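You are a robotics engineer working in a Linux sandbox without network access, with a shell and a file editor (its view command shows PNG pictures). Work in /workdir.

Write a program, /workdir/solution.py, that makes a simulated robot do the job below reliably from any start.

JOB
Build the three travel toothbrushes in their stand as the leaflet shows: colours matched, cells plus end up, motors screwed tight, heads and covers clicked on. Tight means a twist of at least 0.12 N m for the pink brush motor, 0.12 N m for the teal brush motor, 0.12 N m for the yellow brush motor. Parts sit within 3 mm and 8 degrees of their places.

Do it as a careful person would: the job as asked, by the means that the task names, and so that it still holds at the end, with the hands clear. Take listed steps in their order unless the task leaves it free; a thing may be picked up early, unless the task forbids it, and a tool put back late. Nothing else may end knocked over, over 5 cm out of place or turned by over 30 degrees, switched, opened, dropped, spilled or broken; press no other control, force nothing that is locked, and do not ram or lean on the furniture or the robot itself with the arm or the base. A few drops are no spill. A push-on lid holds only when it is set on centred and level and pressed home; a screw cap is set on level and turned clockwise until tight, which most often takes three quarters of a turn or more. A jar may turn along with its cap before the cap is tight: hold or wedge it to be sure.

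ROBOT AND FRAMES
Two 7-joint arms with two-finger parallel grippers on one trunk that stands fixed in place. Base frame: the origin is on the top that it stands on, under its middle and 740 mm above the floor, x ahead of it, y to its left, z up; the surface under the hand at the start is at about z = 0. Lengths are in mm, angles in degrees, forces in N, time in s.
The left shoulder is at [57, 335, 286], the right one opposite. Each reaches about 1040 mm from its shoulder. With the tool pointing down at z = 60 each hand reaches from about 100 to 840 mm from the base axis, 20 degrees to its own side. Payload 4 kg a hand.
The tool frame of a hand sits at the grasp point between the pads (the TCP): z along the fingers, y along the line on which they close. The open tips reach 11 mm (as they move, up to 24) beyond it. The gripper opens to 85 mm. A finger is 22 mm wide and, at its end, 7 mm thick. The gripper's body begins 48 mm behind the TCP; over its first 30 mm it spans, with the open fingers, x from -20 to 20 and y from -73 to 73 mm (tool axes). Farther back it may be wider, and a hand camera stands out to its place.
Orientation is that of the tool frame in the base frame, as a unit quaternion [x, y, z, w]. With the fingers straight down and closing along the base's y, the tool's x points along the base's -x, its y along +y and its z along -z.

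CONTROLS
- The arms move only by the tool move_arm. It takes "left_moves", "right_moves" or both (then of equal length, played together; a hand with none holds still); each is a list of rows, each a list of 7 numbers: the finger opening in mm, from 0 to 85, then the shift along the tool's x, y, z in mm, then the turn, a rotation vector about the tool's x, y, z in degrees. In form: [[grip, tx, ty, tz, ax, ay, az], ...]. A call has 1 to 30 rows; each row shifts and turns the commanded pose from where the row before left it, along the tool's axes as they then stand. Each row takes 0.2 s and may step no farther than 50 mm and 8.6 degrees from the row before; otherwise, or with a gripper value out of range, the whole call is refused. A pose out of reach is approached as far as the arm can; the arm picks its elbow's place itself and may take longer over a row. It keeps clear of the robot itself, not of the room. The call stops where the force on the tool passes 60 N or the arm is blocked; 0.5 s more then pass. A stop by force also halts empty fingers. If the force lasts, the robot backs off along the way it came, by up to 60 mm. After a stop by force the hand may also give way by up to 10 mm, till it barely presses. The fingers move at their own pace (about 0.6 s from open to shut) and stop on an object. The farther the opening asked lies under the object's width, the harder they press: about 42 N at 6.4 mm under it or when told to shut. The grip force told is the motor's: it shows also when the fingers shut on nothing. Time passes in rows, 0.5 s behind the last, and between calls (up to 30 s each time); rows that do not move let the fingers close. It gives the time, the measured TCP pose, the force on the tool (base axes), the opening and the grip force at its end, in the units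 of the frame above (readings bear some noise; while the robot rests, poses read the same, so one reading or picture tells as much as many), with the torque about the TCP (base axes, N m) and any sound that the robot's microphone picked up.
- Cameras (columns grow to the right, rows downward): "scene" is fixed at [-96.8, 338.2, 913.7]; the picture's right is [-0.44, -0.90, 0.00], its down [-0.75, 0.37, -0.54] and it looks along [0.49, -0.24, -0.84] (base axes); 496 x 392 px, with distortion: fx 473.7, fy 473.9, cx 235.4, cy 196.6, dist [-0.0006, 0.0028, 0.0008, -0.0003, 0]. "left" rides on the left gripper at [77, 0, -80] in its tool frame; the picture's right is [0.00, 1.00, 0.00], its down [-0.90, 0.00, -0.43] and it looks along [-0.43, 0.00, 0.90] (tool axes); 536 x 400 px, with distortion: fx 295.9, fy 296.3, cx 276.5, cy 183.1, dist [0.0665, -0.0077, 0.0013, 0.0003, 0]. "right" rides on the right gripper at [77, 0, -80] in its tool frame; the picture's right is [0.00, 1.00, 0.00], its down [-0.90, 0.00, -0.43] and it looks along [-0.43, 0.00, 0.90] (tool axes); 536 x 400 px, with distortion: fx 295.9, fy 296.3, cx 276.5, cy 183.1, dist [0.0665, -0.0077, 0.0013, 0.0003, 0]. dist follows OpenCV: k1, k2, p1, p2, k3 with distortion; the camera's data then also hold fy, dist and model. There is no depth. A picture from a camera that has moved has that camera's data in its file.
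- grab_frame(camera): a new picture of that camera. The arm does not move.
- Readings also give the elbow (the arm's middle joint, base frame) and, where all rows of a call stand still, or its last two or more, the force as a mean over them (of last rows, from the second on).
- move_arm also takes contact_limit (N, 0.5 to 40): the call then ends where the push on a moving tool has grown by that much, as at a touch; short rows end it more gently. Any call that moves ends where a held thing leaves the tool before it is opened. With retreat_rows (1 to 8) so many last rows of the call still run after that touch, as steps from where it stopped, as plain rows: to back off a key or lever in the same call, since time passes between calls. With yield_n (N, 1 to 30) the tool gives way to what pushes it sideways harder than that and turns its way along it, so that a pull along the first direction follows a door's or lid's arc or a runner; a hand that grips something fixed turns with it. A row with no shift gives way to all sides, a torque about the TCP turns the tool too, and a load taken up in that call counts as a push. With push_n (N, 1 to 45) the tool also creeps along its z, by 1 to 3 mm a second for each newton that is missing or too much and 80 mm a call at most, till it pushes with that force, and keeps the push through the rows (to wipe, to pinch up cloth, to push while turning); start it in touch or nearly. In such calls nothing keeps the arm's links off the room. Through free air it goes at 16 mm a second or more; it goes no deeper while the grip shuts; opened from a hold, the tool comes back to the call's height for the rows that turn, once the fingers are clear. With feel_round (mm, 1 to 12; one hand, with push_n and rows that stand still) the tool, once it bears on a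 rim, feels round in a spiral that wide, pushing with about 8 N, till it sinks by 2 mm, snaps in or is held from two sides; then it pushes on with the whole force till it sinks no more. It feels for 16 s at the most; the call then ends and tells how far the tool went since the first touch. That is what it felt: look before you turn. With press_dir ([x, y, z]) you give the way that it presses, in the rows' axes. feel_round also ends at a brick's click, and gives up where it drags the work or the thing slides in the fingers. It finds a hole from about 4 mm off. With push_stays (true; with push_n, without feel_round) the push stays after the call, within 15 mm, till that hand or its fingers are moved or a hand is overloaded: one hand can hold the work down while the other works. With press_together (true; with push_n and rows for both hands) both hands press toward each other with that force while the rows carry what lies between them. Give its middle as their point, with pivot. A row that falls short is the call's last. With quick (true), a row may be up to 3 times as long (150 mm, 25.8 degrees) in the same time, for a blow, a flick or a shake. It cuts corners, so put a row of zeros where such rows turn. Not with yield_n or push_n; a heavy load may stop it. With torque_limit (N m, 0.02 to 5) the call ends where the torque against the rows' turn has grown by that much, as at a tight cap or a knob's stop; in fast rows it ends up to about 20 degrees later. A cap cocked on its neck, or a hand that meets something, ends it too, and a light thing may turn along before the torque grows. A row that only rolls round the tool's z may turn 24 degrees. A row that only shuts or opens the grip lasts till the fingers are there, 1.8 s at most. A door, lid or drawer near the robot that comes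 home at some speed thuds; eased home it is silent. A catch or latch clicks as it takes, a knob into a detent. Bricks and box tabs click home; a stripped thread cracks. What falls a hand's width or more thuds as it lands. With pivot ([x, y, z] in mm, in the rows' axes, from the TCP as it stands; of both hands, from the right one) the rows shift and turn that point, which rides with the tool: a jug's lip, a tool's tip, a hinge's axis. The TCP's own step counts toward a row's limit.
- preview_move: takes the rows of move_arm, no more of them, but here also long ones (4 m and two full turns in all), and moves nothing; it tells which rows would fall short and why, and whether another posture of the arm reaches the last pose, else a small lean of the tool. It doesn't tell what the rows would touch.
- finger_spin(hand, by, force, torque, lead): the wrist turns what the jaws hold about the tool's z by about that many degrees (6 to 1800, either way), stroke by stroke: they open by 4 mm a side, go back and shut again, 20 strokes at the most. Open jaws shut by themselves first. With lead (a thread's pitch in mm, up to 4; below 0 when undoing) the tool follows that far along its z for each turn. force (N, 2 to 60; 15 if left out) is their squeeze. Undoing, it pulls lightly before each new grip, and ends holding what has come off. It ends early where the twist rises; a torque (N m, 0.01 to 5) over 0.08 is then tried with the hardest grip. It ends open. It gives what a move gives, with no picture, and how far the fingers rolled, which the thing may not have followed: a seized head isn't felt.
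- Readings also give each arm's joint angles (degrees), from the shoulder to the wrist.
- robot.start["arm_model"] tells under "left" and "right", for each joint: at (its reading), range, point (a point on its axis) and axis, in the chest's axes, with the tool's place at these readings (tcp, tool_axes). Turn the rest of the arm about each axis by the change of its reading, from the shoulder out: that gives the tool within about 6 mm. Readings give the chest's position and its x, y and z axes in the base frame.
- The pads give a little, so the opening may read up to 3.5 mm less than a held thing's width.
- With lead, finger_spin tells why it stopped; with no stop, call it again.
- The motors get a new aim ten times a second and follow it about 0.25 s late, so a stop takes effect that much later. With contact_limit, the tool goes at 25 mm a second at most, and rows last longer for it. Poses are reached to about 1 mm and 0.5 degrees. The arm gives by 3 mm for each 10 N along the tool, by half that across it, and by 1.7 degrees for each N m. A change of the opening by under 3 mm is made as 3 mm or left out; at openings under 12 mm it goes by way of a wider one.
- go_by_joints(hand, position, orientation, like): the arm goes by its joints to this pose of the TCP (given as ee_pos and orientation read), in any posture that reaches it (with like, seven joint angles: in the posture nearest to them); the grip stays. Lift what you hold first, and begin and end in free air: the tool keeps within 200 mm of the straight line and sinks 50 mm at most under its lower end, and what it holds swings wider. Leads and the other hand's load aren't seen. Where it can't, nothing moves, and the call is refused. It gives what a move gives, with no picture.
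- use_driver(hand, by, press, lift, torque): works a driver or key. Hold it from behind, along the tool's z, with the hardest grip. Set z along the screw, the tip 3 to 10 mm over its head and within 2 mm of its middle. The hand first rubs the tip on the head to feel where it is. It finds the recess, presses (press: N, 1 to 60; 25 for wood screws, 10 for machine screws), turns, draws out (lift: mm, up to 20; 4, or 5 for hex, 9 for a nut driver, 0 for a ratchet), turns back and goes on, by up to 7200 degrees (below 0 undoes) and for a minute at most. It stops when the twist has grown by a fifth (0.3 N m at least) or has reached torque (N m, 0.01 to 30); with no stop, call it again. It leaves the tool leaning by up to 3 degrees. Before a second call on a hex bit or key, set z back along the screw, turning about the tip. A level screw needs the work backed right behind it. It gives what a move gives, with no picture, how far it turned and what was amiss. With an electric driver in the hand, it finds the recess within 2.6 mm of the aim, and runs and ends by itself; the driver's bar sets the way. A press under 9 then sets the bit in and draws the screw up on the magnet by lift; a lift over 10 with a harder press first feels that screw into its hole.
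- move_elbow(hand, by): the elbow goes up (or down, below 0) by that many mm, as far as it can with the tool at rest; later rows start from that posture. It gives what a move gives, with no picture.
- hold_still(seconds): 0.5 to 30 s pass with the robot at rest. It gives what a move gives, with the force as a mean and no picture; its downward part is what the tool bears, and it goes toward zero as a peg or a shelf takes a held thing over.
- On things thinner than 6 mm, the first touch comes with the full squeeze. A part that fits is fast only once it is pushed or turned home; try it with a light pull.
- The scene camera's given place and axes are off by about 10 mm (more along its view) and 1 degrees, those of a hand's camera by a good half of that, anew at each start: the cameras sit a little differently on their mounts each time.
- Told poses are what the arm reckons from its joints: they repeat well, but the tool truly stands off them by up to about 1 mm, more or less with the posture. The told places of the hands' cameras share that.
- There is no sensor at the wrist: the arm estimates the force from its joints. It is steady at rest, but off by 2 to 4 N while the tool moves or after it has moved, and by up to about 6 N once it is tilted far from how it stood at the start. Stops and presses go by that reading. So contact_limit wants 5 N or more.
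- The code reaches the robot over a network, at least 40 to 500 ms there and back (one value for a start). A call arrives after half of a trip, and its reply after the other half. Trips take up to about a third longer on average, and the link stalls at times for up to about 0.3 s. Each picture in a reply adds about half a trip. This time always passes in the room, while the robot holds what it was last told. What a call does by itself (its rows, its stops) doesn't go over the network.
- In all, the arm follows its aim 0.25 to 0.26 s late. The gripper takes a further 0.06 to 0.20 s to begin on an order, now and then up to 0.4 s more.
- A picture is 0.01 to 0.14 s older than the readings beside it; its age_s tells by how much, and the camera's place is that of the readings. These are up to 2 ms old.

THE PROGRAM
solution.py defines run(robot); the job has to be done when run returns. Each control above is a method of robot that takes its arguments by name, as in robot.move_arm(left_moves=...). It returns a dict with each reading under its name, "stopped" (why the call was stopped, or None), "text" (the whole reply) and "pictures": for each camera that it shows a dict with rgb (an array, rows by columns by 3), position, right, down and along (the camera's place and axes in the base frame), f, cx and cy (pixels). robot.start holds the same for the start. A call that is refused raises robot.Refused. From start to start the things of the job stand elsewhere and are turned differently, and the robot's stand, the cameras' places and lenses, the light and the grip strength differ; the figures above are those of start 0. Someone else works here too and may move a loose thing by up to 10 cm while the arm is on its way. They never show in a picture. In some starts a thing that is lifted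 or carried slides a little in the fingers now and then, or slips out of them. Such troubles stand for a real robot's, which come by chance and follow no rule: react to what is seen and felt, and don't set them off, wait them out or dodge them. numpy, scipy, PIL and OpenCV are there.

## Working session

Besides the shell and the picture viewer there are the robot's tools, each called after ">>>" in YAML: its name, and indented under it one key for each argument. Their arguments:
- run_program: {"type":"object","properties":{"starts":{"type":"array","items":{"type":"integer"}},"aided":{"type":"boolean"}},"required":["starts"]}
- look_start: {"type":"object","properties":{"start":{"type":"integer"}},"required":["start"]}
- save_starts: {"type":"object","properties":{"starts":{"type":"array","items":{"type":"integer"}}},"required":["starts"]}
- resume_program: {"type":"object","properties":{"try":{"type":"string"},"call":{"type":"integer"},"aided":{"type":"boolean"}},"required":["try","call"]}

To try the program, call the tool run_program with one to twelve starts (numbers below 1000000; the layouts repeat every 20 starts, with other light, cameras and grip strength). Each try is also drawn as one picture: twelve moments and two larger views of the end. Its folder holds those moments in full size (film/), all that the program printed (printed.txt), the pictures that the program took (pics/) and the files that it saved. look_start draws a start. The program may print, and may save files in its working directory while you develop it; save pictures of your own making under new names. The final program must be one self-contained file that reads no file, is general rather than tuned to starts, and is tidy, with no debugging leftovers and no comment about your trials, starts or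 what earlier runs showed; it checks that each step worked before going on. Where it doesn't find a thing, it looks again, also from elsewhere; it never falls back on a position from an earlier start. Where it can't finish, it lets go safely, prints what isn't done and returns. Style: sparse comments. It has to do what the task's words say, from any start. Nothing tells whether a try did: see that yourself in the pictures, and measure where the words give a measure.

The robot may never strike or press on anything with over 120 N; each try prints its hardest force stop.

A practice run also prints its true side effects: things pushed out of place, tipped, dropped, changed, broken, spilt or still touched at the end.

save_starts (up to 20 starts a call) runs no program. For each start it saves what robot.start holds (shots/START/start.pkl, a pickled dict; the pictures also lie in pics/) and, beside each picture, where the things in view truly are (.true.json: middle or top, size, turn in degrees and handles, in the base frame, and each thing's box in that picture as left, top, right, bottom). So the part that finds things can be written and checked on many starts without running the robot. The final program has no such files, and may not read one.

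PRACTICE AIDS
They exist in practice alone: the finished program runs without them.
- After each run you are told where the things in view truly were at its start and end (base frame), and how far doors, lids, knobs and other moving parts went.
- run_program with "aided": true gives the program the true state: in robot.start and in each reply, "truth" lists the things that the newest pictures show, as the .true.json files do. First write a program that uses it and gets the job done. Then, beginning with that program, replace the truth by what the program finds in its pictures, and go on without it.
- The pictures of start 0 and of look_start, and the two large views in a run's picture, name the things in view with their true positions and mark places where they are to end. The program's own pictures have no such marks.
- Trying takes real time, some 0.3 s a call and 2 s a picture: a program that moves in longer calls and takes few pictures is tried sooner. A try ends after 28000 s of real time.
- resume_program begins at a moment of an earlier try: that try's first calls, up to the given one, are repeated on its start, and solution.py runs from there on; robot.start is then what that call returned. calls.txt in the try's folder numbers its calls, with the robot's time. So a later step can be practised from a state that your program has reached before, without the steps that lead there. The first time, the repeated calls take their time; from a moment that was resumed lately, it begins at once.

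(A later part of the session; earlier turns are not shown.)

```bash
cd /workdir && cat src/i_work.py
```

```text
# ---------------------------------------------------------------- taking hold

# grip: where the fingers take a part, from its lower end; depth: how far their tips reach past that;
# opening, squeeze: their width before and at the grip. Then heights above the table: entry, where the
# part's lower end meets the brush; inside, where it is surely past that; seat, where it belongs; home,
# the highest that pictures may show it there; and clear, which the fingertips must stay above.
Hold = namedtuple("Hold", "grip depth opening squeeze entry inside seat home clear")
HOLDS = {
    "handle": Hold(37.5, 10, 42, 20.0, 24, 16, 4, 6.6, 25.5),
    "cell": Hold(43.0, 8, 28, 9.0, 62, 52, 8, 10.6, 63.5),
    "ring": Hold(2.0, 4, 38, 23.0, 62, 56, 48, 50.6, 0),
    "motor": Hold(26.0, 10, 42, 19.0, 66, 59.5, 52, 53.8, 0),
    "head": Hold(17.0, 10, 28, 5.0, 115, 111.5, 100, 104, 0),
    "cover": Hold(62.0, 10, 40, 22.5, 168, 97, 92.5, 95.1, 0),
}
YAWS = np.arange(0, 360, 15.0)
NUDGES = ((0, 0), (0, 0), (1.3, 0), (-1.3, 0), (0, 1.1), (0, -1.1), (2.6, 0), (-2.6, 0))


def tip_height(p, R, width):
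    """The height of the fingertips' lowest corner."""
    return p[..., 2] + tip_reach(width) * R[..., 2, 2] - abs(R[..., 2, :2]) @ (11, width / 2 + 8)


def flat_on(part, floor):
    return part.kind == "ring" and part.base[2] < floor + 4


def grasps(part, floor, any_way):
    """Poses in which the fingers take a part, and what speaks against each.

    Unless any_way, only those that can stand it on a brush.
    """
    hold, grips, sides = HOLDS[part.kind], [HOLDS[part.kind].grip], [0]
    if flat_on(part, floor):
        R, sides = [hand_frame(yaw) for yaw in YAWS], [0, -6, 6]
    elif part.lying:
        askew = (0, -12, 12) if any_way else (0,)
        R = [turn(part.axis, roll) @ hand_frame(bearing(way * part.axis) + skew, lean)
             for way, lean, skew, roll in itertools.product((1, -1), range(-60, 46, 15), askew, askew)]
        grips = part.shape.middle * np.array([1, 0.6, 1.4]) if any_way else grips
    else:
        upward = part.axis * np.sign(part.axis[2])
        tilt = turn(np.cross(UP, upward), angle(UP, upward) * (angle(UP, upward) > 6))
        R = [tilt @ hand_frame(yaw, lean) for yaw in YAWS for lean in (-30, -15, 0, 15, 30, 45, 60)]
        grips = grips if part.axis[2] > 0 else [max(12, part.shape.length - 55)]
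    k, grip, side = lattice(range(len(R)), grips, sides).T
    R = np.array(R)[k.astype(int)]
    p = part.base + np.outer(grip, part.axis) + side[:, None] * R[:, :, 0]
    p += (hold.depth - tip_reach(hold.squeeze)) * R[:, :, 2]
    support = max(floor, part.base[2] + 5 if part.kind == "head" and not part.lying else 0)
    lowest = np.minimum(tip_height(p, R, hold.squeeze), tip_height(p, R, hold.opening))
    p[:, 2] += np.maximum(support + 1.5 - lowest, 0)
    cost = (np.degrees(np.arccos(-R[:, 2, 2])) / 40) ** 2 + (abs(side) + abs(grip - grips[0])) / 6
    cost += 8 * part.lying * (abs(R[:, 2, 1]) + abs(R[:, :, 1] @ part.axis))
    keep = any_way | (abs(upright_lean(part.axis @ R)) < 62)
    return p[keep], R[keep], cost[keep]


def upright_lean(axis):
    """The hand's lean at which an axis, given in the tool's frame, points up."""
    return np.degrees(np.arctan2(-axis[..., 0], -axis[..., 2]))


def holdings(load, part):
    """Poses in which a hand's load takes the place of a part."""
    lean = upright_lean(load.axis)
    if part.lying:
        R = np.array([hand_frame(bearing(way * part.axis), lean - 90 * way) for way in (1, -1)])
    else:
        R = np.array([hand_frame(yaw, lean) for yaw in YAWS])
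    return part.base - R @ load.base, R


def release_height(load):
    """How low the hand can bring the lower end of its load on a brush."""
    hold = HOLDS[load.kind]
    R = hand_frame(0, upright_lean(load.axis))
    return max(hold.seat, hold.clear - tip_height(-R @ load.base, R, hold.squeeze))


def in_hand(part, p, R):
    return part.moved(-p @ R, R.T)


# ---------------------------------------------------------------- the job

class Job(Scout):
    setbacks = 0  # in the step at hand; the more there are, the more the choice of a hold is varied

    def seatings(self, arm, load, brush, near):
        """Postures above a brush from which the load can go down onto it, best first."""
        hold, low = HOLDS[load.kind], release_height(load)
        R = np.array([hand_frame(yaw, upright_lean(load.axis)) for yaw in YAWS])
        return arm.options(brush.point(low) - R @ load.base, R, np.zeros(len(R)), near, pull=0.003,
                           hover=max(hold.entry + 25, self.room.headroom + 15) - low, width=hold.opening, skip=[brush])

    def takings(self, arm, part, p, R, cost):
        floor = self.room.floor(part.middle[None])[0]
        return arm.options(p, R, cost, arm.q, hover=self.room.headroom + 15 - floor, pull=0.003,
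                           width=HOLDS[part.kind].opening, skip=[part])

    def plan(self, part, brush, arms):
        """The best way to take a part: (cost, arm, posture above it, pose, whether it then fits the brush)."""
        floor, plans = self.room.floor(part.middle[None])[0], []
        for any_way in (False, True):
            p, R, cost = grasps(part, floor, any_way)
            leans = np.rint(upright_lean(part.axis @ R))
            cost += 20 if any_way else (leans / 45) ** 2 + 0.5 * (leans < 0)
            cost += max(self.setbacks - 1, 0) * np.random.default_rng(self.setbacks).random(len(p))
            for arm in arms if len(p) else ():
                best = {}
                for total, q, k in self.takings(arm, part, p, R, cost + 0.3 * (arm is not self.arm) + 12 * arm.balks):
                    best.setdefault(leans[k], (total, q, k))
                for total, q, k in list(best.values())[:4]:
                    after = [(0,)] if any_way else self.seatings(arm, in_hand(part, p[k], R[k]), brush, q)
                    plans += [(total + then[0], arm, q, (p[k], R[k]), not any_way) for then in after[:1]]
            if any(plan[0] < 20 for plan in plans):
                break
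        return min(plans, key=lambda plan: plan[0], default=(np.inf, None, None, None, False))

    def refind(self, part, views):
        """The part as two close views show it, also if it has been moved; and whether it is where it was."""
        room = self.room
        seen = part.fitted(views, 4, 9, either_way=part.kind != "ring")
        note('   refind', part.name, r1(seen.middle), r1(seen.axis, 2), round(seen.match, 2), round(seen.like, 2))  # dev
        room.loose.remove(part)
        if seen.score < 0.55:
            found = find_parts(views, [(part.kind, part.colour)] * 3, room, part.middle, 150)
            found = [p for p in found if not any(map(p.overlaps, room.loose))]
            if not found:
                raise Trouble(f"the {part.name} isn't where it was")
            seen = found[0]
        room.loose.append(seen)
        return seen, norm(seen.middle - part.middle) < 15 and angle(seen.axis, part.axis) < 30

    def fetch(self, kind, brush):
        """Takes the next part for a brush, so that it can be set on."""
        room, wanted, in_way = self.room, part_for(kind, brush), []
        for _ in range(8):
            if not any((p.kind, p.colour) == wanted for p in room.loose):
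                self.look_again()
            choice, in_way = in_way or [p for p in room.loose if (p.kind, p.colour) == wanted], []
            if not choice:
                raise Trouble(f"no {kind} for the {brush.name} is to be seen")
            (cost, taker, q, _, fits), part = min(((self.plan(p, brush, self.arms), p) for p in choice), key=lambda e: e[0][0])
            note('  plan', part.name, taker and taker.side, round(cost, 1), fits)  # dev
            arm = self.use(taker or min(self.arms, key=lambda a: abs(norm(a.chain.shoulder - part.middle) - 550)))
            arm.jaws(HOLDS[part.kind].opening)
            part, still = self.refind(part, arm.inspect(part.middle, [part], near=q))
            if not still:
                continue
            _, _, q, pose, fits = self.plan(part, brush, [arm])
            if q is not None:
                self.pick(part, q, *pose)
                if fits and (part.kind, part.colour) == wanted:
                    return
                self.set_down(brush)
            elif not self.within_reach(part, brush, room.loose):
                in_way = self.blockers(part, brush)
                if not in_way:
                    self.shove(part, brush)
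        raise Trouble(f"no good hold on the {kind} was found")

    def within_reach(self, part, brush, loose):
        """Whether a part could be taken if these were the loose parts."""
        loose, self.room.loose = self.room.loose, loose
        arm = self.plan(part, brush, self.arms)[1]
        self.room.loose = loose
        return arm is not None

    def blockers(self, part, brush):
        """The neighbours that can be moved away and so would free a part."""
        loose = self.room.loose
        return [other for other in loose if 0 < norm(other.middle - part.middle) < 100
                and (other.lying or other.kind in STEPS[:2]) and self.within_reach(other, brush, loose)
                and self.within_reach(part, brush, [p for p in loose if p is not other])]

    def shoves(self, part, brush):
        """Ways to push a lying part lengthwise to where it can be taken: (arm, posture, pose, push, the part there)."""
        room, body = self.room, part.spheres()
        things, others = room.spheres(self.arm, [part]), [p for p in room.loose if p is not part]

        def squeeze(shift):
            return min((cdist(body[:, :3] + shift, things[:, :3]) - body[:, 3:] - things[:, 3]).min(), 0)

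        for far, way in itertools.product(range(30, 181, 25), (1, -1)):
            ahead = way * unit(at(part.axis, 0))
            there, push = part.moved((far - 10) * ahead, np.eye(3)), (far + 8) * ahead
            if (min(squeeze(s * ahead) for s in range(5, far + 1, 5)) < squeeze(0) - 4
                    or not self.within_reach(there, brush, others)):
                continue
            yaws, leans, sides = lattice(YAWS[::6], range(-30, 46, 15), (0, -6, 6)).T
            R = np.array([hand_frame(bearing(ahead) + yaw, lean) for yaw, lean in zip(yaws, leans)])
            end = part.base + (way < 0) * part.shape.length * part.axis
            p = end - 17 * ahead + np.outer(sides, np.cross(UP, ahead)) - tip_reach(0) * R[:, :, 2]
            p[:, 2] += max(part.middle[2] - 3.5, 3) - tip_height(p, R, 0)
            for arm in self.arms:
                clear = np.array([arm.hand_gaps(p + s * push, R, 1, [part])[0] for s in np.linspace(0, 1, 12)]).min(0) > 0
                cost = abs(leans) / 20 + abs(sides) / 3 + 100 * ~clear
                for _, q, k in arm.options(p, R, cost, arm.q, hover=room.headroom + 15, width=1)[:20]:
                    after, good = arm.shifted(q[None], push - (room.headroom + 15) * UP)
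                    if clear[k] and good[0] and arm.link_gaps(after)[0] > 0:
                        yield arm, q, (p[k], R[k]), push, there

    def shove(self, part, brush):
        """Pushes a part out from beside whatever keeps the fingers from it."""
        for arm, q, (p, R), push, there in self.shoves(part, brush) if part.lying else ():
            note('   shove', arm.side, r1(p), r1(push))  # dev
            self.use(arm).jaws(0.0)
            arm.travel(q)
            arm.slide(p + 35 * UP, R, rest=0)
            if arm.feel(p, limit=8):
                raise Trouble(f"the fingers met something beside the {part.name}")
            arm.feel(p + push, limit=10)
            self.room.loose[self.room.loose.index(part)] = there
            arm.slide(arm.aim[0] - 4 * unit(push), rest=0)
            return arm.rise()
        raise Trouble(f"the {part.name} is out of the hands' reach")

    def pick(self, part, q, p, R):
        arm, hold = self.arm, HOLDS[part.kind]
        arm.travel(q)
        arm.slide(at(p, p[2] + max(part.spheres()[:, 2].max() + 25 - tip_height(p, R, hold.opening), 20)), R, rest=0)
        if arm.feel(p, limit=8):
            raise Trouble(f"the fingers met something beside the {part.name}")
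        arm.settle(p)
        seen = part.fitted([arm.look([part])], 1, 5)
        note('   at grasp', r1(seen.middle - part.middle), round(seen.match, 2), round(seen.like, 2), 'lean', r1(upright_lean(part.axis @ R)))  # dev
        if seen.score < 0.3:
            raise Trouble(f"the {part.name} isn't between the fingers")
        if flat_on(part, self.room.floor(part.middle[None])[0]):
            arm.slide(arm.aim[0] - 2.5 * UP)
        arm.jaws(hold.squeeze)
        note('   width', arm.width, arm.readings[arm.side + '_gripper_force'])  # dev
        if not max(hold.squeeze + 0.9, 2 * part.shape.cones[0][1] - 4.5) < arm.width < 2 * part.shape.radius + 2:
            raise Trouble(f"the fingers missed the {part.name}")
        self.room.loose.remove(part)
        arm.load = in_hand(part, arm.p, arm.R)
        arm.load.base[1], arm.load.axis = 0, unit(arm.load.axis * (1, 0, 1))
        arm.sighted = arm.sight_load(arm.look(at_load=True))
        arm.slide(arm.aim[0] + 14 * UP, step=4, rest=0)
        arm.rise()

    def let_go(self):
        arm = self.arm
        kind, arm.load = arm.load.kind, None
        arm.jaws(HOLDS[kind].opening)
        arm.rise()

    def set_down(self, brush):
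        """Puts the load on a free spot, so that it can be taken the right way from there."""
        arm, room, load = self.arm, self.room, self.arm.load
        spots = lattice(np.arange(240, 601, 40), np.arange(-280, 281, 40), [20])
        things = room.spheres(arm)
        free = (cdist(spots, things[:, :3]) - things[:, 3]).min(1)
        spots = spots[np.argsort(4 * ramp(free, 130, 50) + norm(spots - at((430, 0.3 * arm.chain.shoulder[1]), 20)) / 200)]
        axes = [UP] + list(heading(YAWS[::2])) * (load.kind != "ring")
        choices = []
        for spot in spots[:12]:
            for axis in axes:
                rest = load.shape.middle if axis is UP else load.shape.radius
                part = Part(load.kind, load.colour, at(spot, rest + 0.3) - load.shape.middle * axis, axis)
                p, R = holdings(load, part)
                p[:, 2] += np.maximum(1 - tip_height(p, R, arm.grip), 0)
                for cost, q, k in self.takings(arm, part, p, R, 10 * (R[:, 2, 2] > -0.45))[:1]:
                    choices.append((cost + min(self.plan(part, brush, [arm])[0], 50), q, p[k], R[k]))
            if any(choice[0] < 10 for choice in choices):
                break
        if not choices:
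            raise Trouble(f"there is no place to put the {load.name} down")
        _, q, p, R = min(choices, key=lambda choice: choice[0])
        note('   set down', round(_, 1), r1(p))  # dev
        arm.travel(q)
        arm.slide(p + 35 * UP, R, rest=0)
        arm.feel(p - 2 * UP)
        arm.ease()
        room.loose.append(load.moved(arm.p, arm.R))
        self.let_go()

    def locate(self, brush, doubt=None, **how):
        """Measures where a brush stands, also if the stand has been moved; gives the views."""
        room, side_on = self.room, doubt not in (None, "cell")
        if side_on:
            how = dict(ranges=(190, 250), slant=48)
        for _ in range(3):
            views = self.arm.inspect(brush.point(0.75 * brush.top[2]) if side_on else brush.top, [brush], **how)
            if brush.measure(views, doubt):
                return views
            for view in views:
                view.block(room.fixtures, view.hulls)
            score, stand = find_stand(views, room.stand.middle, 130)
            if score > 0.25:
                room.put_stand(stand)
        raise Trouble(f"the {brush.name} isn't to be seen")

    def examine(self, kind, brush):
        """Looks whether a part is on a brush, and notes how high it sits."""
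        self.use(self.willing()[0])
        brush.heights.setdefault(kind, HOLDS[kind].seat)
        height = brush.gauge(self.locate(brush, doubt=kind), kind)
        self.truth(None, brush)  # dev
        if height is None:
            del brush.heights[kind]
        else:
            brush.heights[kind] = max(height, HOLDS[kind].seat)
        return height is not None

    def seating(self, brush):
        found = self.seatings(self.arm, self.arm.load, brush, self.arm.q)
        if not found:
            raise Balk(f"the {self.arm.load.name} can't be brought to the {brush.name}")
        return [option[1] for option in found]

    def insert(self, brush):
        """Lowers the load onto the brush; where it bears on a rim, looks again and tries beside it."""
        arm, kind = self.arm, self.arm.load.kind
        hold = HOLDS[kind]
        for attempt, nudge in enumerate(NUDGES):
            if attempt < 2:
                arm.rise()
                self.locate(brush, near=self.seating(brush)[0])
                arm.travel(*self.seating(brush))
                arm.slide(*arm.pose_for(brush.point(hold.entry + 22), brush.axis), rest=1)
                arm.check_load()
            ahead = unit(np.cross(arm.R[:, 1], UP))
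            start = brush.point(hold.entry + 5) + nudge[0] * ahead + nudge[1] * arm.R[:, 1]
            arm.slide(*arm.pose_for(start, brush.axis), step=6, rest=1)
            arm.settle(start, arm.load.base)
            arm.look(at_load=True)  # dev
            self.truth(arm.load, brush)  # dev
            arm.feel(arm.aim[0] - (hold.entry + 5 - release_height(arm.load)) * brush.axis, step=2.5)
            height = arm.load.moved(arm.p, arm.R).base[2]
            note('   insert', kind, nudge, 'height', round(height, 1), r1(arm.force))  # dev
            if height < hold.inside:
                brush.heights[kind] = hold.seat
                return
            arm.slide(arm.aim[0] + (hold.entry + 8 - height) * brush.axis, step=5, rest=0)
        raise Trouble(f"the {arm.load.name} doesn't go in")

    def bear_down(self, force, step=4.0):
        """Pushes straight down, harder step by step, up to a force or until something snaps in."""
        arm = self.arm
        place = arm.p
        for _ in range(12):
            if arm.snapped or arm.force[2] > force - 2:
                break
            arm.slide(arm.aim[0] + 0.7 * at(place - arm.p, 0) - min(0.4 * (force - arm.force[2]), step) * UP, step=2.5)
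            note('   push', r1(arm.p), r1(arm.force))  # dev

    def above(self, brush, height, width, rolls=(0,)):
        """Brings an upright hand over a brush.

        Gives its pose with the fingertips at a height, and the first of these rolls that it has room for there.
        """
        R = np.array([hand_frame(yaw) for yaw in YAWS])
        p, hover = brush.point(height + tip_reach(width)), brush.top[2] + 20 - height
        hand = dict(width=max(width, 1), skip=[brush])
        for roll, arm in itertools.product(rolls, self.willing()):
            found = arm.options(np.tile(p, (len(R), 1)), R, np.zeros(len(R)), arm.q, hover, pull=0.002, **hand)
            if found:
                down, _ = arm.shifted(np.array([option[1] for option in found]), -hover * UP)
                for _, q, k in itertools.compress(found, arm.can_roll(down, roll, **hand)):
                    self.use(arm).jaws(width)
                    arm.travel(q)
                    return p, R[k], roll
        raise Trouble(f"no hand can get over the {brush.name}")

    def press(self, brush):
        """Pushes the brush's top part home with the shut fingertips."""
        p, R, _ = self.above(brush, brush.top[2] + 6, 0.0)
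        arm = self.arm
        arm.snapped = False
        arm.slide(p, R, step=10, rest=1)
        arm.settle(p)
        if arm.slide(arm.aim[0] - 15 * UP, step=2.5, contact_limit=7):
            self.bear_down(48)
        arm.ease()
        arm.rise()
        arm.jaws(HOLDS["cover"].opening)

    def screw(self, brush):
        """Turns the motor a full turn further than its thread is long.

        The hand presses down meanwhile, so that the handle slips in its socket only well past tight.
        It rolls slowly, as the elbow would swing out otherwise.
        """
        hold = HOLDS["motor"]
        p, R, roll = self.above(brush, hold.seat + 20, hold.opening, rolls=(180, 90, 45))
        arm, stroke = self.arm, np.array([[0, 0, 0, 0, 0, 9.0]] * (roll // 9))
        arm.slide(at(p, arm.aim[0][2]), R, rest=0)
        if arm.feel(p, limit=8):
            raise Trouble("the fingers met something beside the motor")
        for _ in range(3 * 360 // roll):
            arm.settle(p)
            arm.jaws(hold.squeeze)
            if not 22 < arm.width < 28:
                raise Trouble("the fingers missed the motor")
            arm.snapped = False
            self.bear_down(20, step=8)
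            height = arm.p[2]  # dev
            q = arm.q  # dev
            try:
                arm.play(np.vstack([stroke, np.zeros(6)]))
            except Balk:
                arm.jaws(hold.opening)
                arm.slide(p, R)
                raise
            note('   stroke', r1(q, 0), r1(arm.q, 0), 'links', r1(arm.link_gaps(np.array([q, arm.q]))), 'sunk', r1(height - arm.p[2], 2), r1(arm.force), r1(arm.moment[2], 2))  # dev
            arm.ease()
            arm.jaws(hold.opening)
            arm.play(-stroke)
        arm.rise()

    def fit_on(self, kind, brush, again):
        """One part onto one brush, made fast and checked."""
        hold, fast = HOLDS[kind], kind in STEPS[:3]
        if not (again and self.examine(kind, brush)):
            self.fetch(kind, brush)
            self.arm.snapped = False
            self.insert(brush)
            if kind == "head":
                self.bear_down(48)
            fast |= kind != "motor" and self.arm.snapped
            self.arm.ease()
            self.let_go()
            self.examine(kind, brush)
        for attempt in range(4):
            if kind not in brush.heights:
                raise Trouble("it isn't on the brush")
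            if brush.heights[kind] < hold.home and (fast or attempt > 1):
                brush.heights[kind] = hold.seat
                return
            if kind == "motor":
                self.screw(brush)
            else:
                self.press(brush)
            fast |= kind == "motor" or self.arm.snapped
            self.examine(kind, brush)
        raise Trouble("it doesn't go home")

    def recover(self, brush):
        arm = self.arm
        arm.ease()
        if arm.load is None:
            arm.jaws(min(max(arm.grip, arm.width + 10 * (arm.width > arm.grip + 1)), 85))
        arm.rise()
        if arm.load is not None:
            self.set_down(brush)

    def build(self, kind, brush):
        for arm in self.arms:
            arm.balks = 0
        for self.setbacks in range(7):
            try:
                if self.setbacks:
                    self.recover(brush)
                return self.fit_on(kind, brush, again=self.setbacks > 0)
            except self.mishaps as trouble:
                self.arm.balks += isinstance(trouble, Balk)
                print(f"{brush.name}, {kind}: {trouble}")
                note(traceback.format_exc() if not isinstance(trouble, Trouble) else '')  # dev
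        raise Trouble(f"the {kind} of the {brush.name} isn't in place")

    def withdraw(self):
        """Puts down what is still held and takes both hands out of the way."""
        for arm in sorted(self.arms, key=lambda a: a is not self.arm):
            self.room.busy = arm
            try:
                if self.room.brushes:
                    self.recover(self.room.brushes[0])
                arm.park()
            except self.mishaps as trouble:
                print(f"The {arm.side} arm stays where it is: {trouble}")


def run(robot):
    job, done = Job(robot), []
    try:
        job.prepare()
        job.checkpoint()  # dev
        for kind, brush in itertools.product(STEPS, job.room.brushes):
            job.build(kind, brush)
            done.append((kind, brush.colour))
        print("All three toothbrushes are built.")
    except job.mishaps as trouble:
        left = [f"{colour} {kind}" for kind, colour in itertools.product(STEPS, COLOURS) if (kind, colour) not in done]
        print(f"Stopped, as {trouble}. Not done: {', '.join(left)}.")
    job.withdraw()
```

```bash
cd /workdir && cat src/a_geom.py src/b_view.py src/c_fit.py src/h_job.py
```

```text
"""Builds the three travel toothbrushes in their stand, step by step as the leaflet shows.

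Lengths are in mm. A pose is a point and a rotation matrix in the base frame.
"""
import itertools
from collections import namedtuple

import cv2
import numpy as np
from scipy.ndimage import map_coordinates
from scipy.optimize import least_squares
from scipy.spatial.distance import cdist
from scipy.spatial.transform import Rotation

UP = np.array([0.0, 0.0, 1.0])
COLOURS = ("pink", "teal", "yellow")


class Trouble(Exception):
    """A step that did not work out."""


class Balk(Trouble):
    """The arm at work can't get to a place, where the other one might."""


def norm(v):
    return np.linalg.norm(v, axis=-1)


def unit(v):
    v = np.asarray(v, float)
    return v / (np.linalg.norm(v, axis=-1, keepdims=True) + 1e-12)


def at(p, z):
    return np.array([p[0], p[1], z], float)


def ramp(x, zero, one):
    return np.clip((x - zero) / (one - zero), 0, 1)


def lattice(*axes):
    return np.stack(np.meshgrid(*axes, indexing="ij"), -1).reshape(-1, len(axes)).astype(float)


def heading(degrees):
    a = np.radians(degrees)
    return np.stack([np.cos(a), np.sin(a), 0 * a], -1)


def bearing(v):
    return float(np.degrees(np.arctan2(v[1], v[0])))


def turn(axis, degrees):
    return Rotation.from_rotvec(unit(axis) * degrees, degrees=True).as_matrix()


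def angle(a, b):
    return float(np.degrees(np.arccos(np.clip(unit(a) @ unit(b), -1, 1))))


def across(axis):
    """Two unit vectors square to the axis and to each other."""
    u = unit(np.cross(UP if abs(axis[2]) < 0.9 else [0.0, 1.0, 0.0], axis))
    return u, np.cross(axis, u)


def hand_frame(yaw, lean=0.0):
    """Fingers down with the camera facing along yaw; a lean tips the fingers that way too."""
    ahead = heading(yaw)
    side = np.cross(UP, ahead)
    return turn(side, -lean) @ np.column_stack([-ahead, side, -UP])


def balls(points, radius):
    points = np.reshape(points, (-1, 3))
    return np.column_stack([points, np.broadcast_to(radius, len(points))])


def rod(a, b, radius):
    return balls(np.linspace(a, b, 2 + int(norm(np.subtract(b, a)) / (0.6 * radius))), radius)


# ---------------------------------------------------------------- pictures

# Mixes of red, green and blue in which a colour's edges stand out.
CUES = {
    "pink": (1.0, -1.0, 0.0),
    "teal": (-1.0, 0.5, 0.5),
    "yellow": (0.4, 0.6, -1.0),
    "green": (-0.5, 1.0, -0.5),
    "dark": (-0.33, -0.33, -0.33),
}
# The hues at which a colour begins, is full, begins to fade and ends; and its saturation when solid.
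TINTS = {
    "pink": ((305, 320, 360, 374), 0.40),
    "teal": ((120, 150, 195, 210), 0.55),
    "yellow": ((36, 42, 62, 70), 0.65),
    "green": ((95, 110, 148, 160), 0.42),
    "wood": ((16, 24, 44, 52), 0.27),
}
# The brightness at which a shade begins, and at which it is full.
SHADES = {"dark": (0.6, 0.25), "black": (0.36, 0.28)}


class View:
    """A picture with its camera; mount corrects the told camera pose (turn, shift)."""

    def __init__(self, pic, mount=np.zeros(6)):
        self.pic = pic
        self.rgb = np.asarray(pic["rgb"])
        self.size = np.array(self.rgb.shape[1::-1])
        u, _, vt = np.linalg.svd(np.column_stack([pic["right"], pic["down"], pic["along"]]))
        self.told = u @ vt
        self.focal = np.array([pic["f"], pic.get("fy", pic["f"])])
        self.centre = np.array([pic["cx"], pic["cy"]])
        self.dist = np.asarray(pic.get("dist", np.zeros(5)), float)
        self.depth = np.full(self.rgb.shape[:2], 1e4, np.float32)
        self.remount(mount)
        sample = self.rgb[::4, ::4].reshape(-1, 3).astype(float)
        top = sample.max(1)
        grey = sample[(top - sample.min(1) < 0.25 * top) & (top > 70) & (top < 250)]
        cast = np.median(grey / grey.mean(1, keepdims=True), 0) if len(grey) > 50 else np.ones(3)
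        white = cast * max(np.percentile(sample.mean(1), 80), 120)
        self.hsv = cv2.split(cv2.cvtColor((self.rgb / white).astype(np.float32), cv2.COLOR_RGB2HSV))
        self.maps = {}

    def remount(self, mount):
        self.R = self.told @ Rotation.from_rotvec(mount[:3], degrees=True).as_matrix()
        self.eye = np.asarray(self.pic["position"], float) + self.told @ mount[3:]
        return self

    def project(self, points):
        c = (np.asarray(points, float) - self.eye) @ self.R
        depth = np.maximum(c[..., 2], 1.0)
        x, y = c[..., 0] / depth, c[..., 1] / depth
        k1, k2, p1, p2, k3 = self.dist
        r2 = np.minimum(x * x + y * y, 2.0)
        f = 1 + r2 * (k1 + r2 * (k2 + r2 * k3))
        d = np.stack([x * f + 2 * p1 * x * y + p2 * (r2 + 2 * np.minimum(x * x, 2.0)),
                      y * f + p1 * (r2 + 2 * np.minimum(y * y, 2.0)) + 2 * p2 * x * y], -1)
        return d * self.focal + self.centre

    def rays(self, pixels):
        pixels = np.asarray(pixels, float)
        flat = ((pixels - self.centre) / self.focal).reshape(-1, 1, 2)
        xy = cv2.undistortPoints(flat, np.eye(3), self.dist).reshape(pixels.shape)
        return unit(np.concatenate([xy, np.ones_like(xy[..., :1])], -1) @ self.R.T)

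    def read(self, image, pixels):
        ij = np.clip(np.rint(pixels), 0, self.size - 1).astype(int)
        return image[ij[..., 1], ij[..., 0]]

    def sees(self, points, pixels):
        inside = ((pixels > 3) & (pixels < self.size - 4)).all(-1)
        return inside & (norm(points - self.eye) < self.read(self.depth, pixels))

    def block(self, spheres, hulls=(), margin=3):
        """Notes what stands in the way: spheres in the room, and convex bodies right at the camera."""
        self.depth[:] = 1e4
        ahead = (spheres[:, :3] - self.eye) @ self.R[:, 2]
        spheres, ahead = spheres[ahead > spheres[:, 3] + 5], ahead[ahead > spheres[:, 3] + 5]
        far, pixels = norm(spheres[:, :3] - self.eye), self.project(spheres[:, :3])
        size = self.focal[0] * spheres[:, 3] * np.sqrt(far / ahead) / ahead + 2
        for k in np.argsort(-far):
            if (abs(pixels[k] - self.size / 2) < self.size / 2 + size[k]).all():
                cv2.circle(self.depth, tuple(pixels[k].astype(int)), int(size[k]), far[k] - spheres[k, 3], -1)
        for corners in hulls:
            edge = cv2.convexHull(self.project(corners).astype(np.int32))
            cv2.fillConvexPoly(self.depth, edge, 0)
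            cv2.polylines(self.depth, [edge], True, 0, 2 * margin)
        return self

    def tint(self, name):
        """How much each pixel has of a colour, from 0 to 1."""
        if name not in self.maps:
            h, s, v = self.hsv
            if name in SHADES:
                amount = ramp(v, *SHADES[name])
            else:
                hues, solid = TINTS[name]
                amount = np.interp(h, hues, (0, 1, 1, 0), period=360) * ramp(s, 0.06, solid) * ramp(v, 0.08, 0.16)
            self.maps[name] = amount.astype(np.float16)
        return self.maps[name]


def agreed(views, names, points, share=0.5):
    """How much of these colours points in the room have, in the share of the views that show the least."""
    keys = np.rint(points.reshape(-1, 3) / 1.5).astype(np.int64) @ [1, 4096, 4096 ** 2]
    _, first, back = np.unique(keys, return_index=True, return_inverse=True)
    means = []
    for spots in np.array_split(points.reshape(-1, 3)[first], len(first) // 50000 + 1):
        values = np.full((len(views), len(spots)), np.inf, np.float32)
        for row, view in zip(values, views):
            pixels = view.project(spots)
            seen = view.sees(spots, pixels)
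            row[seen] = np.max([view.read(view.tint(name), pixels[seen]) for name in names.split()], 0)
        count = np.isfinite(values).sum(0)
        used = np.arange(len(views))[:, None] < np.ceil(share * count)
        mean = np.where(used, np.sort(values, 0), 0).sum(0) / np.maximum(used.sum(0), 1)
        means.append(mean * (count >= min(2, len(views))))
    return np.concatenate(means)[back].reshape(points.shape[:-1])


# ---------------------------------------------------------------- fitting round parts to pictures

class Shape:
    """A round part as a stack of cones (height, radius, height, radius, cue).

    The cue "own" is the part's colour, "clear" its see-through version, None anything else.
    Rims are further circles to be seen (height, radius, cue, 1 if the cue lies inside or else -1).
    Cones in others belong to the parts around it, which hide it or stand behind it.
    """

    def __init__(self, cones, rims=(), others=()):
        self.cones, self.rims, self.others = cones, rims, list(others)
        self.length = max((c[2] for c in cones), default=0)
        self.radius = max((max(c[1], c[3]) for c in cones if c[4]), default=0)
        self.middle = max((c[2] for c in cones if c[4]), default=0) / 2


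SHAPES = {
    "socket": Shape([], [(0, 19.0, "own", 1), (0, 13.85, "own", -1)]),
    "handle": Shape([(0, 11.8, 44, 12.5, "own"), (44, 10.3, 58, 10.3, "own")], [(58, 7.7, "dark", 1)]),
    "cell": Shape([(0, 6.9, 34, 6.9, "dark"), (34, 6.9, 49, 6.9, "green"), (49, 6.9, 50, 6.9, None)]),
    "ring": Shape([(0.6, 13.4, 3.4, 13.4, "dark")], [(2.5, 10.0, "dark", -1)]),
    "motor": Shape([(0, 12.7, 41, 12.7, "own"), (41, 10.1, 49, 10.1, None), (49, 2, 63, 2, None)]),
    "head": Shape([(0, 5.7, 15, 5.8, "own"), (15, 5.8, 38, 3.0, "own"), (38, 3.0, 46, 3.0, None),
                   (46, 8.0, 68, 8.0, None)]),
    "cover": Shape([(0, 12.8, 9, 12.8, "own"), (9, 12.6, 81, 12.6, "clear"), (81, 12.8, 84, 12.8, "own")]),
}


def circle(base, axis, height, radius, count):
    """Points round an axis, and the outward direction at each."""
    u, v = across(axis)
    a = np.linspace(0, 2 * np.pi, count, endpoint=False)[:, None]
    radial = np.cos(a) * u + np.sin(a) * v
    return base + height * axis + radius * radial, radial


def pierced(eye, points, base, axis, cone):
    """Where the line of sight through each point runs through the cone: in front of it, behind it."""
    h0, r0, h1, r1 = cone[:4]
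    d = points - eye
    o = eye - base
    oh, dh = o @ axis, d @ axis
    dh = np.where(abs(dh) < 1e-6, 1e-6, dh)
    op, dp = o - oh * axis, d - dh[:, None] * axis
    ta, tb = (h0 - oh) / dh, (h1 - oh) / dh
    t = np.clip(-(dp @ op) / ((dp * dp).sum(1) + 1e-9), np.minimum(ta, tb), np.maximum(ta, tb))
    radius = r0 + (r1 - r0) * (oh + t * dh - h0) / (h1 - h0)
    hit = norm(op + t[:, None] * dp) < radius + 0.3
    return hit & (t <= 1), hit & (t > 1)


def outline(view, shape, base, axis, spacing=1.5):
    """The pieces of a part's outline: points, their pixels, the normals in the picture, and the cue."""
    pieces = []

    def add(points, along, outward, cue, owner):
        for k, cone in enumerate(shape.cones + shape.others):
            if k != owner and cone[4] != "clear" and len(points):
                front, behind = pierced(view.eye, points, base, axis, cone)
                keep = ~(front | (behind & (cone[4] in (cue, "green"))))
                points, along, outward = points[keep], along[keep], outward[keep]
        if len(points):
            p = view.project(points)
            t = unit(view.project(points + 0.1 * along) - p)
            n = np.stack([t[:, 1], -t[:, 0]], 1)
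            n *= np.sign((n * (view.project(points + 0.1 * outward) - p)).sum(1))[:, None]
            pieces.append((points, p, n, cue))

    o = view.eye - base
    flat = o - (o @ axis) * axis
    for k, (h0, r0, h1, r1, cue) in enumerate(shape.cones):
        if cue in (None, "clear"):
            continue
        for h, r, end in ((h0, r0, -1), (h1, r1, 1)):
            points, radial = circle(base, axis, h, r, int(2 * np.pi * r / spacing))
            facing = (unit(view.eye - points) * radial).sum(1)
            end_seen = (o @ axis - h) * end > 0
            if end_seen and cue == "green" and end > 0:
                keep, outward = facing > 0.25, -radial
            else:
                keep, outward = (facing < 0 if end_seen else facing > 0), radial
            if not (end_seen and end < 0 and k > 0):
                add(points[keep], np.cross(axis, radial)[keep], outward[keep], cue, k)
        c = (r0 + (r1 - r0) * (o @ axis - h0) / (h1 - h0)) / max(norm(flat), 1e-6)
        if abs(c) < 0.9:
            s = np.linspace(0, 1, max(2, int((h1 - h0) / spacing)) + 2)[1:-1, None]
            for way in (-1, 1):
                radial = c * unit(flat) + way * np.sqrt(1 - c * c) * np.cross(axis, unit(flat))
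                a, b = base + h0 * axis + r0 * radial, base + h1 * axis + r1 * radial
                add(a + s * (b - a), np.tile(b - a, (len(s), 1)) / 50, np.tile(radial, (len(s), 1)), cue, k)
    for h, r, cue, sign in shape.rims:
        if o @ axis > h:
            points, radial = circle(base, axis, h, r, int(2 * np.pi * r / spacing))
            owner = max((k for k, c in enumerate(shape.cones) if c[0] <= h <= c[2] and r < c[1]), default=None)
            add(points, np.cross(axis, radial), sign * radial, cue, owner)
    return pieces


def find_edges(view, cue, pixels, normals, reach):
    """Along each normal, the offset and height of the cue's steepest fall."""
    s = np.arange(-reach - 3.0, reach + 3.01, 0.5)
    q = pixels[:, None] + s[None, :, None] * normals[:, None]
    profile = sum(weight * map_coordinates(view.rgb[..., k], [q[..., 1], q[..., 0]], float, order=1, mode="nearest")
                  for k, weight in enumerate(CUES[cue]))
    fall, s = profile[:, :-4] - profile[:, 4:], s[2:-2]
    best = (fall * np.where(abs(s) <= reach, 1 - 0.4 * (s / reach) ** 2, 0)).argmax(1)
    height = fall[np.arange(len(best)), best]
    weight = np.clip(fall - 0.5 * height[:, None], 0, None) * (abs(s - s[best][:, None]) <= 2)
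    return (weight * s).sum(1) / (weight.sum(1) + 1e-9), height


class Fit:
    """A part's pose from its outline in some views.

    spread holds how far the first guess may be off: shifts along, then turns about, the axes of
    frame. A seventh unknown is how much blur widens the part in the pictures.
    """

    def __init__(self, views, shape, colour, base, axis, spread, frame=np.eye(3), reach=8.0, pivot=None):
        base, axis = np.array(base, float), unit(axis)
        pivot = shape.middle if pivot is None else pivot
        spread = np.maximum(np.r_[spread, 0.15], 1e-3)
        self.moved, self.match, self.count, self.edges = np.zeros(7), 0.0, 0, []
        while True:
            centre = base + pivot * axis
            rows, gaps, found, self.edges = [], [], [], []
            for view in views:
                for points, pixels, normals, cue in outline(view, shape, base, axis):
                    ok = view.sees(points, pixels)
                    if not ok.any():
                        continue
                    points, normals = points[ok], normals[ok]
                    pixels = pixels[ok]
                    gap, height = find_edges(view, colour if cue == "own" else cue, pixels, normals, reach)
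                    steps = list(frame.T) + [np.cross(np.radians(e), points - centre) for e in frame.T]
                    moves = view.project(np.array([points + 0.01 * d for d in steps])) - pixels
                    rows.append(np.vstack([(moves * normals).sum(2) / 0.01, np.ones(len(gap))]).T)
                    gaps.append(gap - self.moved[6])
                    found.append(height > 8)
                    self.edges.append([view] + [a[found[-1]] for a in (points, pixels + gap[:, None] * normals, normals)])
            if not rows:
                break
            rows, gaps, found = np.vstack(rows), np.concatenate(gaps), np.concatenate(found)
            step = np.zeros(7)
            for scale in (reach, reach / 2, reach / 4, reach / 4):
                weight = 2.0 * found / (1 + ((gaps - rows @ step) / scale) ** 2) ** 2 / max(1, reach / 2)
                normal = rows.T @ (rows * weight[:, None]) + np.diag(spread ** -2)
                step = np.linalg.solve(normal, rows.T @ (weight * gaps) - self.moved / spread ** 2)
            self.moved += step
            axis = Rotation.from_rotvec(frame @ step[3:6], degrees=True).apply(axis)
            base = centre + frame @ step[:3] - pivot * axis
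            self.count = len(gaps)
            self.match = float((found & (abs(gaps - rows @ step) < 0.9)).mean())
            if reach <= 2.0:
                break
            reach = max(2.0, reach * 0.62)
        self.base, self.axis = base, axis


def likeness(views, shape, colour, base, axis):
    """How well the colours in the pictures overlap with those that the part would show, from 0 to 1."""
    scores = []
    for view in views:
        rims = [view.project(np.vstack([circle(base, axis, h0, r0, 20)[0], circle(base, axis, h1, r1, 20)[0]]))
                for h0, r0, h1, r1, _ in shape.cones]
        middle = base + shape.middle * axis
        border = int(4 * view.focal[0] / norm(middle - view.eye)) + 1
        low = np.maximum(np.vstack(rims).min(0).astype(int) - border, 0)
        high = np.minimum(np.vstack(rims).max(0).astype(int) + border + 1, view.size)
        if (high - low < 5).any() or not view.sees(middle, view.project(middle)):
            continue
        window = slice(low[1], high[1]), slice(low[0], high[0])

        def filled(pixels):
            mask = np.zeros((high - low)[::-1], np.uint8)
            return cv2.fillConvexPoly(mask, cv2.convexHull(np.int32((pixels - low) * 16)), 1, 8, 4) > 0

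        drawn = {cue: np.zeros((high - low)[::-1], np.float32) for *_, cue in shape.cones if cue not in (None, "clear")}
        judged = np.zeros((high - low)[::-1], np.uint8)
        level = (view.eye - base) @ axis
        for cone, rim in sorted(zip(shape.cones, rims), key=lambda c: -abs(c[0][0] + c[0][2] - 2 * level)):
            mask = filled(rim)
            judged |= mask
            for cue, image in drawn.items():
                image[mask] = np.maximum(image[mask], 0.5) if cone[4] == "clear" else cone[4] == cue
        for h, r, cue, sign in shape.rims:
            if sign < 0:
                drawn[cue][filled(view.project(circle(base, axis, h, r, 20)[0]))] = 0
        judged = cv2.dilate(judged, cv2.getStructuringElement(cv2.MORPH_ELLIPSE, (2 * border + 1,) * 2)) > 0
        judged &= view.depth[window] > norm(middle - view.eye)
        both = either = 1e-6
        for cue, image in drawn.items():
            seen = np.float32(view.tint(colour if cue == "own" else cue)[window])
            if cue == "dark":
                seen = seen * (1 - view.tint("green")[window])
            image = cv2.GaussianBlur(image, (0, 0), 0.8)
            both, either = both + np.minimum(image, seen)[judged].sum(), either + np.maximum(image, seen)[judged].sum()
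        scores.append(both / either)
    return float(np.mean(sorted(scores)[len(scores) // 4:])) if scores else 0.0


def shaft_shows(views, base, axis):
    """How clearly a motor's shaft stands out where it would be, from 0 to 1: this tells its ends apart."""
    h0, radius, h1 = SHAPES["motor"].cones[-1][:3]
    line, contrasts = base + np.outer(np.linspace(h0 + 3, h1 - 2, 10), axis), [0.0]
    for view in views:
        if view.sees(line, view.project(line)).all():
            aside = np.outer(np.linspace(-2, 2, 17) * radius, unit(np.cross(axis, view.eye - line[0])))
            profile = np.median(view.read(view.hsv[2], view.project(line[:, None] + aside)), 0)
            contrasts.append(np.ptp(profile - np.linspace(profile[0], profile[-1], 17)) / (profile.mean() + 0.1))
    return float(ramp(np.mean(contrasts[1:] or contrasts), 0.05, 0.3))


# ---------------------------------------------------------------- getting to know the table

# Places and headings from which the left hand surveys the table; the right hand takes their mirror images.
LOOKOUTS = ((580, 130, 0), (580, 190, -90), (430, 130, 180), (200, 200, 180), (230, 220, -90), (330, 250, 90),
            (300, 150, 0))
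STEPS = ("handle", "cell", "ring", "motor", "head", "cover")


def part_for(kind, brush):
    return kind, None if kind in ("cell", "ring") else brush.colour


class Scout:
    def __init__(self, robot):
        self.room, readings = Room(), dict(robot.start)
        self.arms = self.room.arms = [Arm(robot, side, self.room, readings) for side in ("left", "right")]
        self.room.busy = self.arms[0]
        self.surveys = 0
        self.mishaps = (Trouble, robot.Refused, ValueError)
        body = np.vstack([arm.spheres() for arm in self.arms])
        for normal, least in (((0, 1, 0), 400), ((0, -1, 0), 400), ((1, 0, 0), 720)):
            self.room.walls.append((np.array(normal, float), max(least, (body[:, :3] @ normal + body[:, 3]).max())))

    arm = property(lambda self: self.room.busy)

    def willing(self):
        """The arms, the one at work first unless it has been balked more often."""
        return sorted(self.arms, key=lambda arm: (arm.balks, arm is not self.arm))

    def use(self, arm):
        for other in self.arms:
            if other is not arm:
                self.room.busy = other
                other.park()
        self.room.busy = arm
        return arm

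    def survey(self):
        """Pictures of the whole table from both hands; each survey looks from other places."""
        rng, views = np.random.default_rng(self.surveys), []
        for arm in self.willing():
            self.use(arm).jaws(85)
            sign = np.sign(arm.chain.shoulder[1])
            left = list(np.array(LOOKOUTS) + bool(self.surveys) * rng.uniform(-1, 1, (len(LOOKOUTS), 3)) * (70, 70, 35))
            while left:
                poses = [(n, (x, sign * y, 400 + up), hand_frame(sign * yaw + off, lean), abs(off) / 20 + up / 60 + abs(lean) / 15)
                         for n, (x, y, yaw) in enumerate(left) for off in (-20, 0, 20) for up in (0, 50) for lean in (0, 15)]
                numbers, p, R, cost = map(np.array, zip(*poses))
                found = arm.options(p, R, cost, arm.q, least=self.room.headroom, pull=0.02)
                if not found:
                    break
                left.pop(numbers[found[0][2]])
                arm.travel(*[option[1] for option in found])
                arm.play([np.zeros(6)] * 2)
                views.append(arm.look())
        self.surveys += 1
        return views

    def mask(self, views, *spheres):
        for view in views:
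            view.remount(view.arm.mount).block(np.vstack((view.robot,) + spheres), view.hulls, margin=8)

    def furnish(self, views):
        """Finds the stand, the leaflet, the wall behind it and the clutter; tells whether it could."""
        room = self.room
        self.mask(views, mast())
        score, room.stand = max((find_stand([view], (380, 0), 380) for view in views),
                                key=lambda found: found[0], default=(0, None))
        if score < 0.25:
            return False
        for arm in self.arms:
            arm.mount = calibrate([v for v in views if v.arm is arm], room.stand, arm.mount)[0]
        self.mask(views, mast())
        leaflet = find_leaflet(views)
        note('furnish', round(score, 2), leaflet is not None and r1(leaflet, 0))  # dev
        if leaflet is None:
            return False
        face = unit(np.cross(leaflet[1] - leaflet[0], leaflet[2] - leaflet[0]))
        sheet = slab(leaflet - 9 * face * np.sign(face[2]), 12.0)
        self.mask(views, mast(), sheet)
        room.fixtures = np.vstack([mast(), sheet, find_clutter(views)])
        back = heading(90.0 * round(bearing(leaflet[2] - leaflet[0]) / 90))
        room.walls = [(back, max((leaflet @ back).max() + 30, 400))]
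        return True

    def calibrate(self, arm, views):
        """Looks at the stand from all round to learn how the hand's camera sits; gives these views."""
        room, taken, close = self.room, [], []
        self.use(arm)
        for ranges, slant in (((170, 220), 12), ((250,), 45)) * 3:
            found = arm.viewpoints(room.stand.middle, (), arm.q, ranges, slant, size=40)
            if found:
                costs, postures, _ = map(np.array, zip(*found))
                sides = arm.chain.forward(postures)[3][:, :, 1]
                alike = sum(np.maximum(sides @ y, 0) ** 2 for y in taken)
                arm.travel(*postures[np.argsort(costs + 4 * alike)])
                taken.append(arm.R[:, 1])
                arm.play([np.zeros(6)] * 2)
                close.append(arm.look())
        mount, stand, misfit = calibrate([v for v in views if v.arm is arm] + close, room.stand, arm.mount)
        note(arm.side, 'mount', r1(mount, 2), r1(stand.middle, 2), r1(stand.yaw), round(misfit, 2))  # dev
        arm.mount, room.stand = mount, stand
        return close

    def missing(self):
        """The parts that are neither on a brush nor in a hand."""
        wanted = [part_for(kind, brush) for brush in self.room.brushes for kind in STEPS if kind not in brush.heights]
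        for arm in self.arms:
            if arm.load is not None:
                wanted.remove((arm.load.kind, arm.load.colour))
        return wanted

    def search(self, views):
        """Finds the boards and the loose parts in a survey's pictures."""
        room = self.room
        self.mask(views, room.fixtures, *(brush.spheres() for brush in room.brushes))
        boards = find_boards(views)
        room.boards = boards + [old for old in room.boards if all(norm(old.middle - new.middle) > 130 for new in boards)]
        wanted = self.missing()
        found = find_parts(views, wanted, room, (400, 0), 600, known=room.loose)
        for part in found:
            wanted.remove((part.kind, part.colour))
        room.loose = found + [p for p in room.loose if (p.kind, p.colour) in wanted and not any(map(p.overlaps, found))]
        note('search: boards', len(room.boards), 'missing', wanted, 'weak', [(p.name, round(p.score, 2)) for p in found if p.score < 0.6])  # dev

    def look_again(self):
        views = self.survey()
        self.mask(views, self.room.fixtures)
        score, stand = find_stand(views, self.room.stand.middle, 240)
        if score > 0.2 and norm(stand.middle - self.room.stand.middle) + abs(stand.yaw - self.room.stand.yaw) > 5:
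            self.room.put_stand(stand)
        self.search(views)

    def prepare(self):
        room = self.room
        for arm in self.arms:
            arm.slide(at(arm.p, 400), rest=0)
        views = []
        while not self.furnish(views):
            if self.surveys > 2:
                raise Trouble("the stand or the leaflet isn't to be seen")
            views += self.survey()
        room.headroom = 100.0
        for arm in self.arms[::-1]:
            views += self.calibrate(arm, views)
        room.brushes = [Brush(room.stand.order[k], room.stand.socket(room.stand.order[k])) for k in (1, 0, 2)]
        self.search(views)
        room.headroom = 82.0
```

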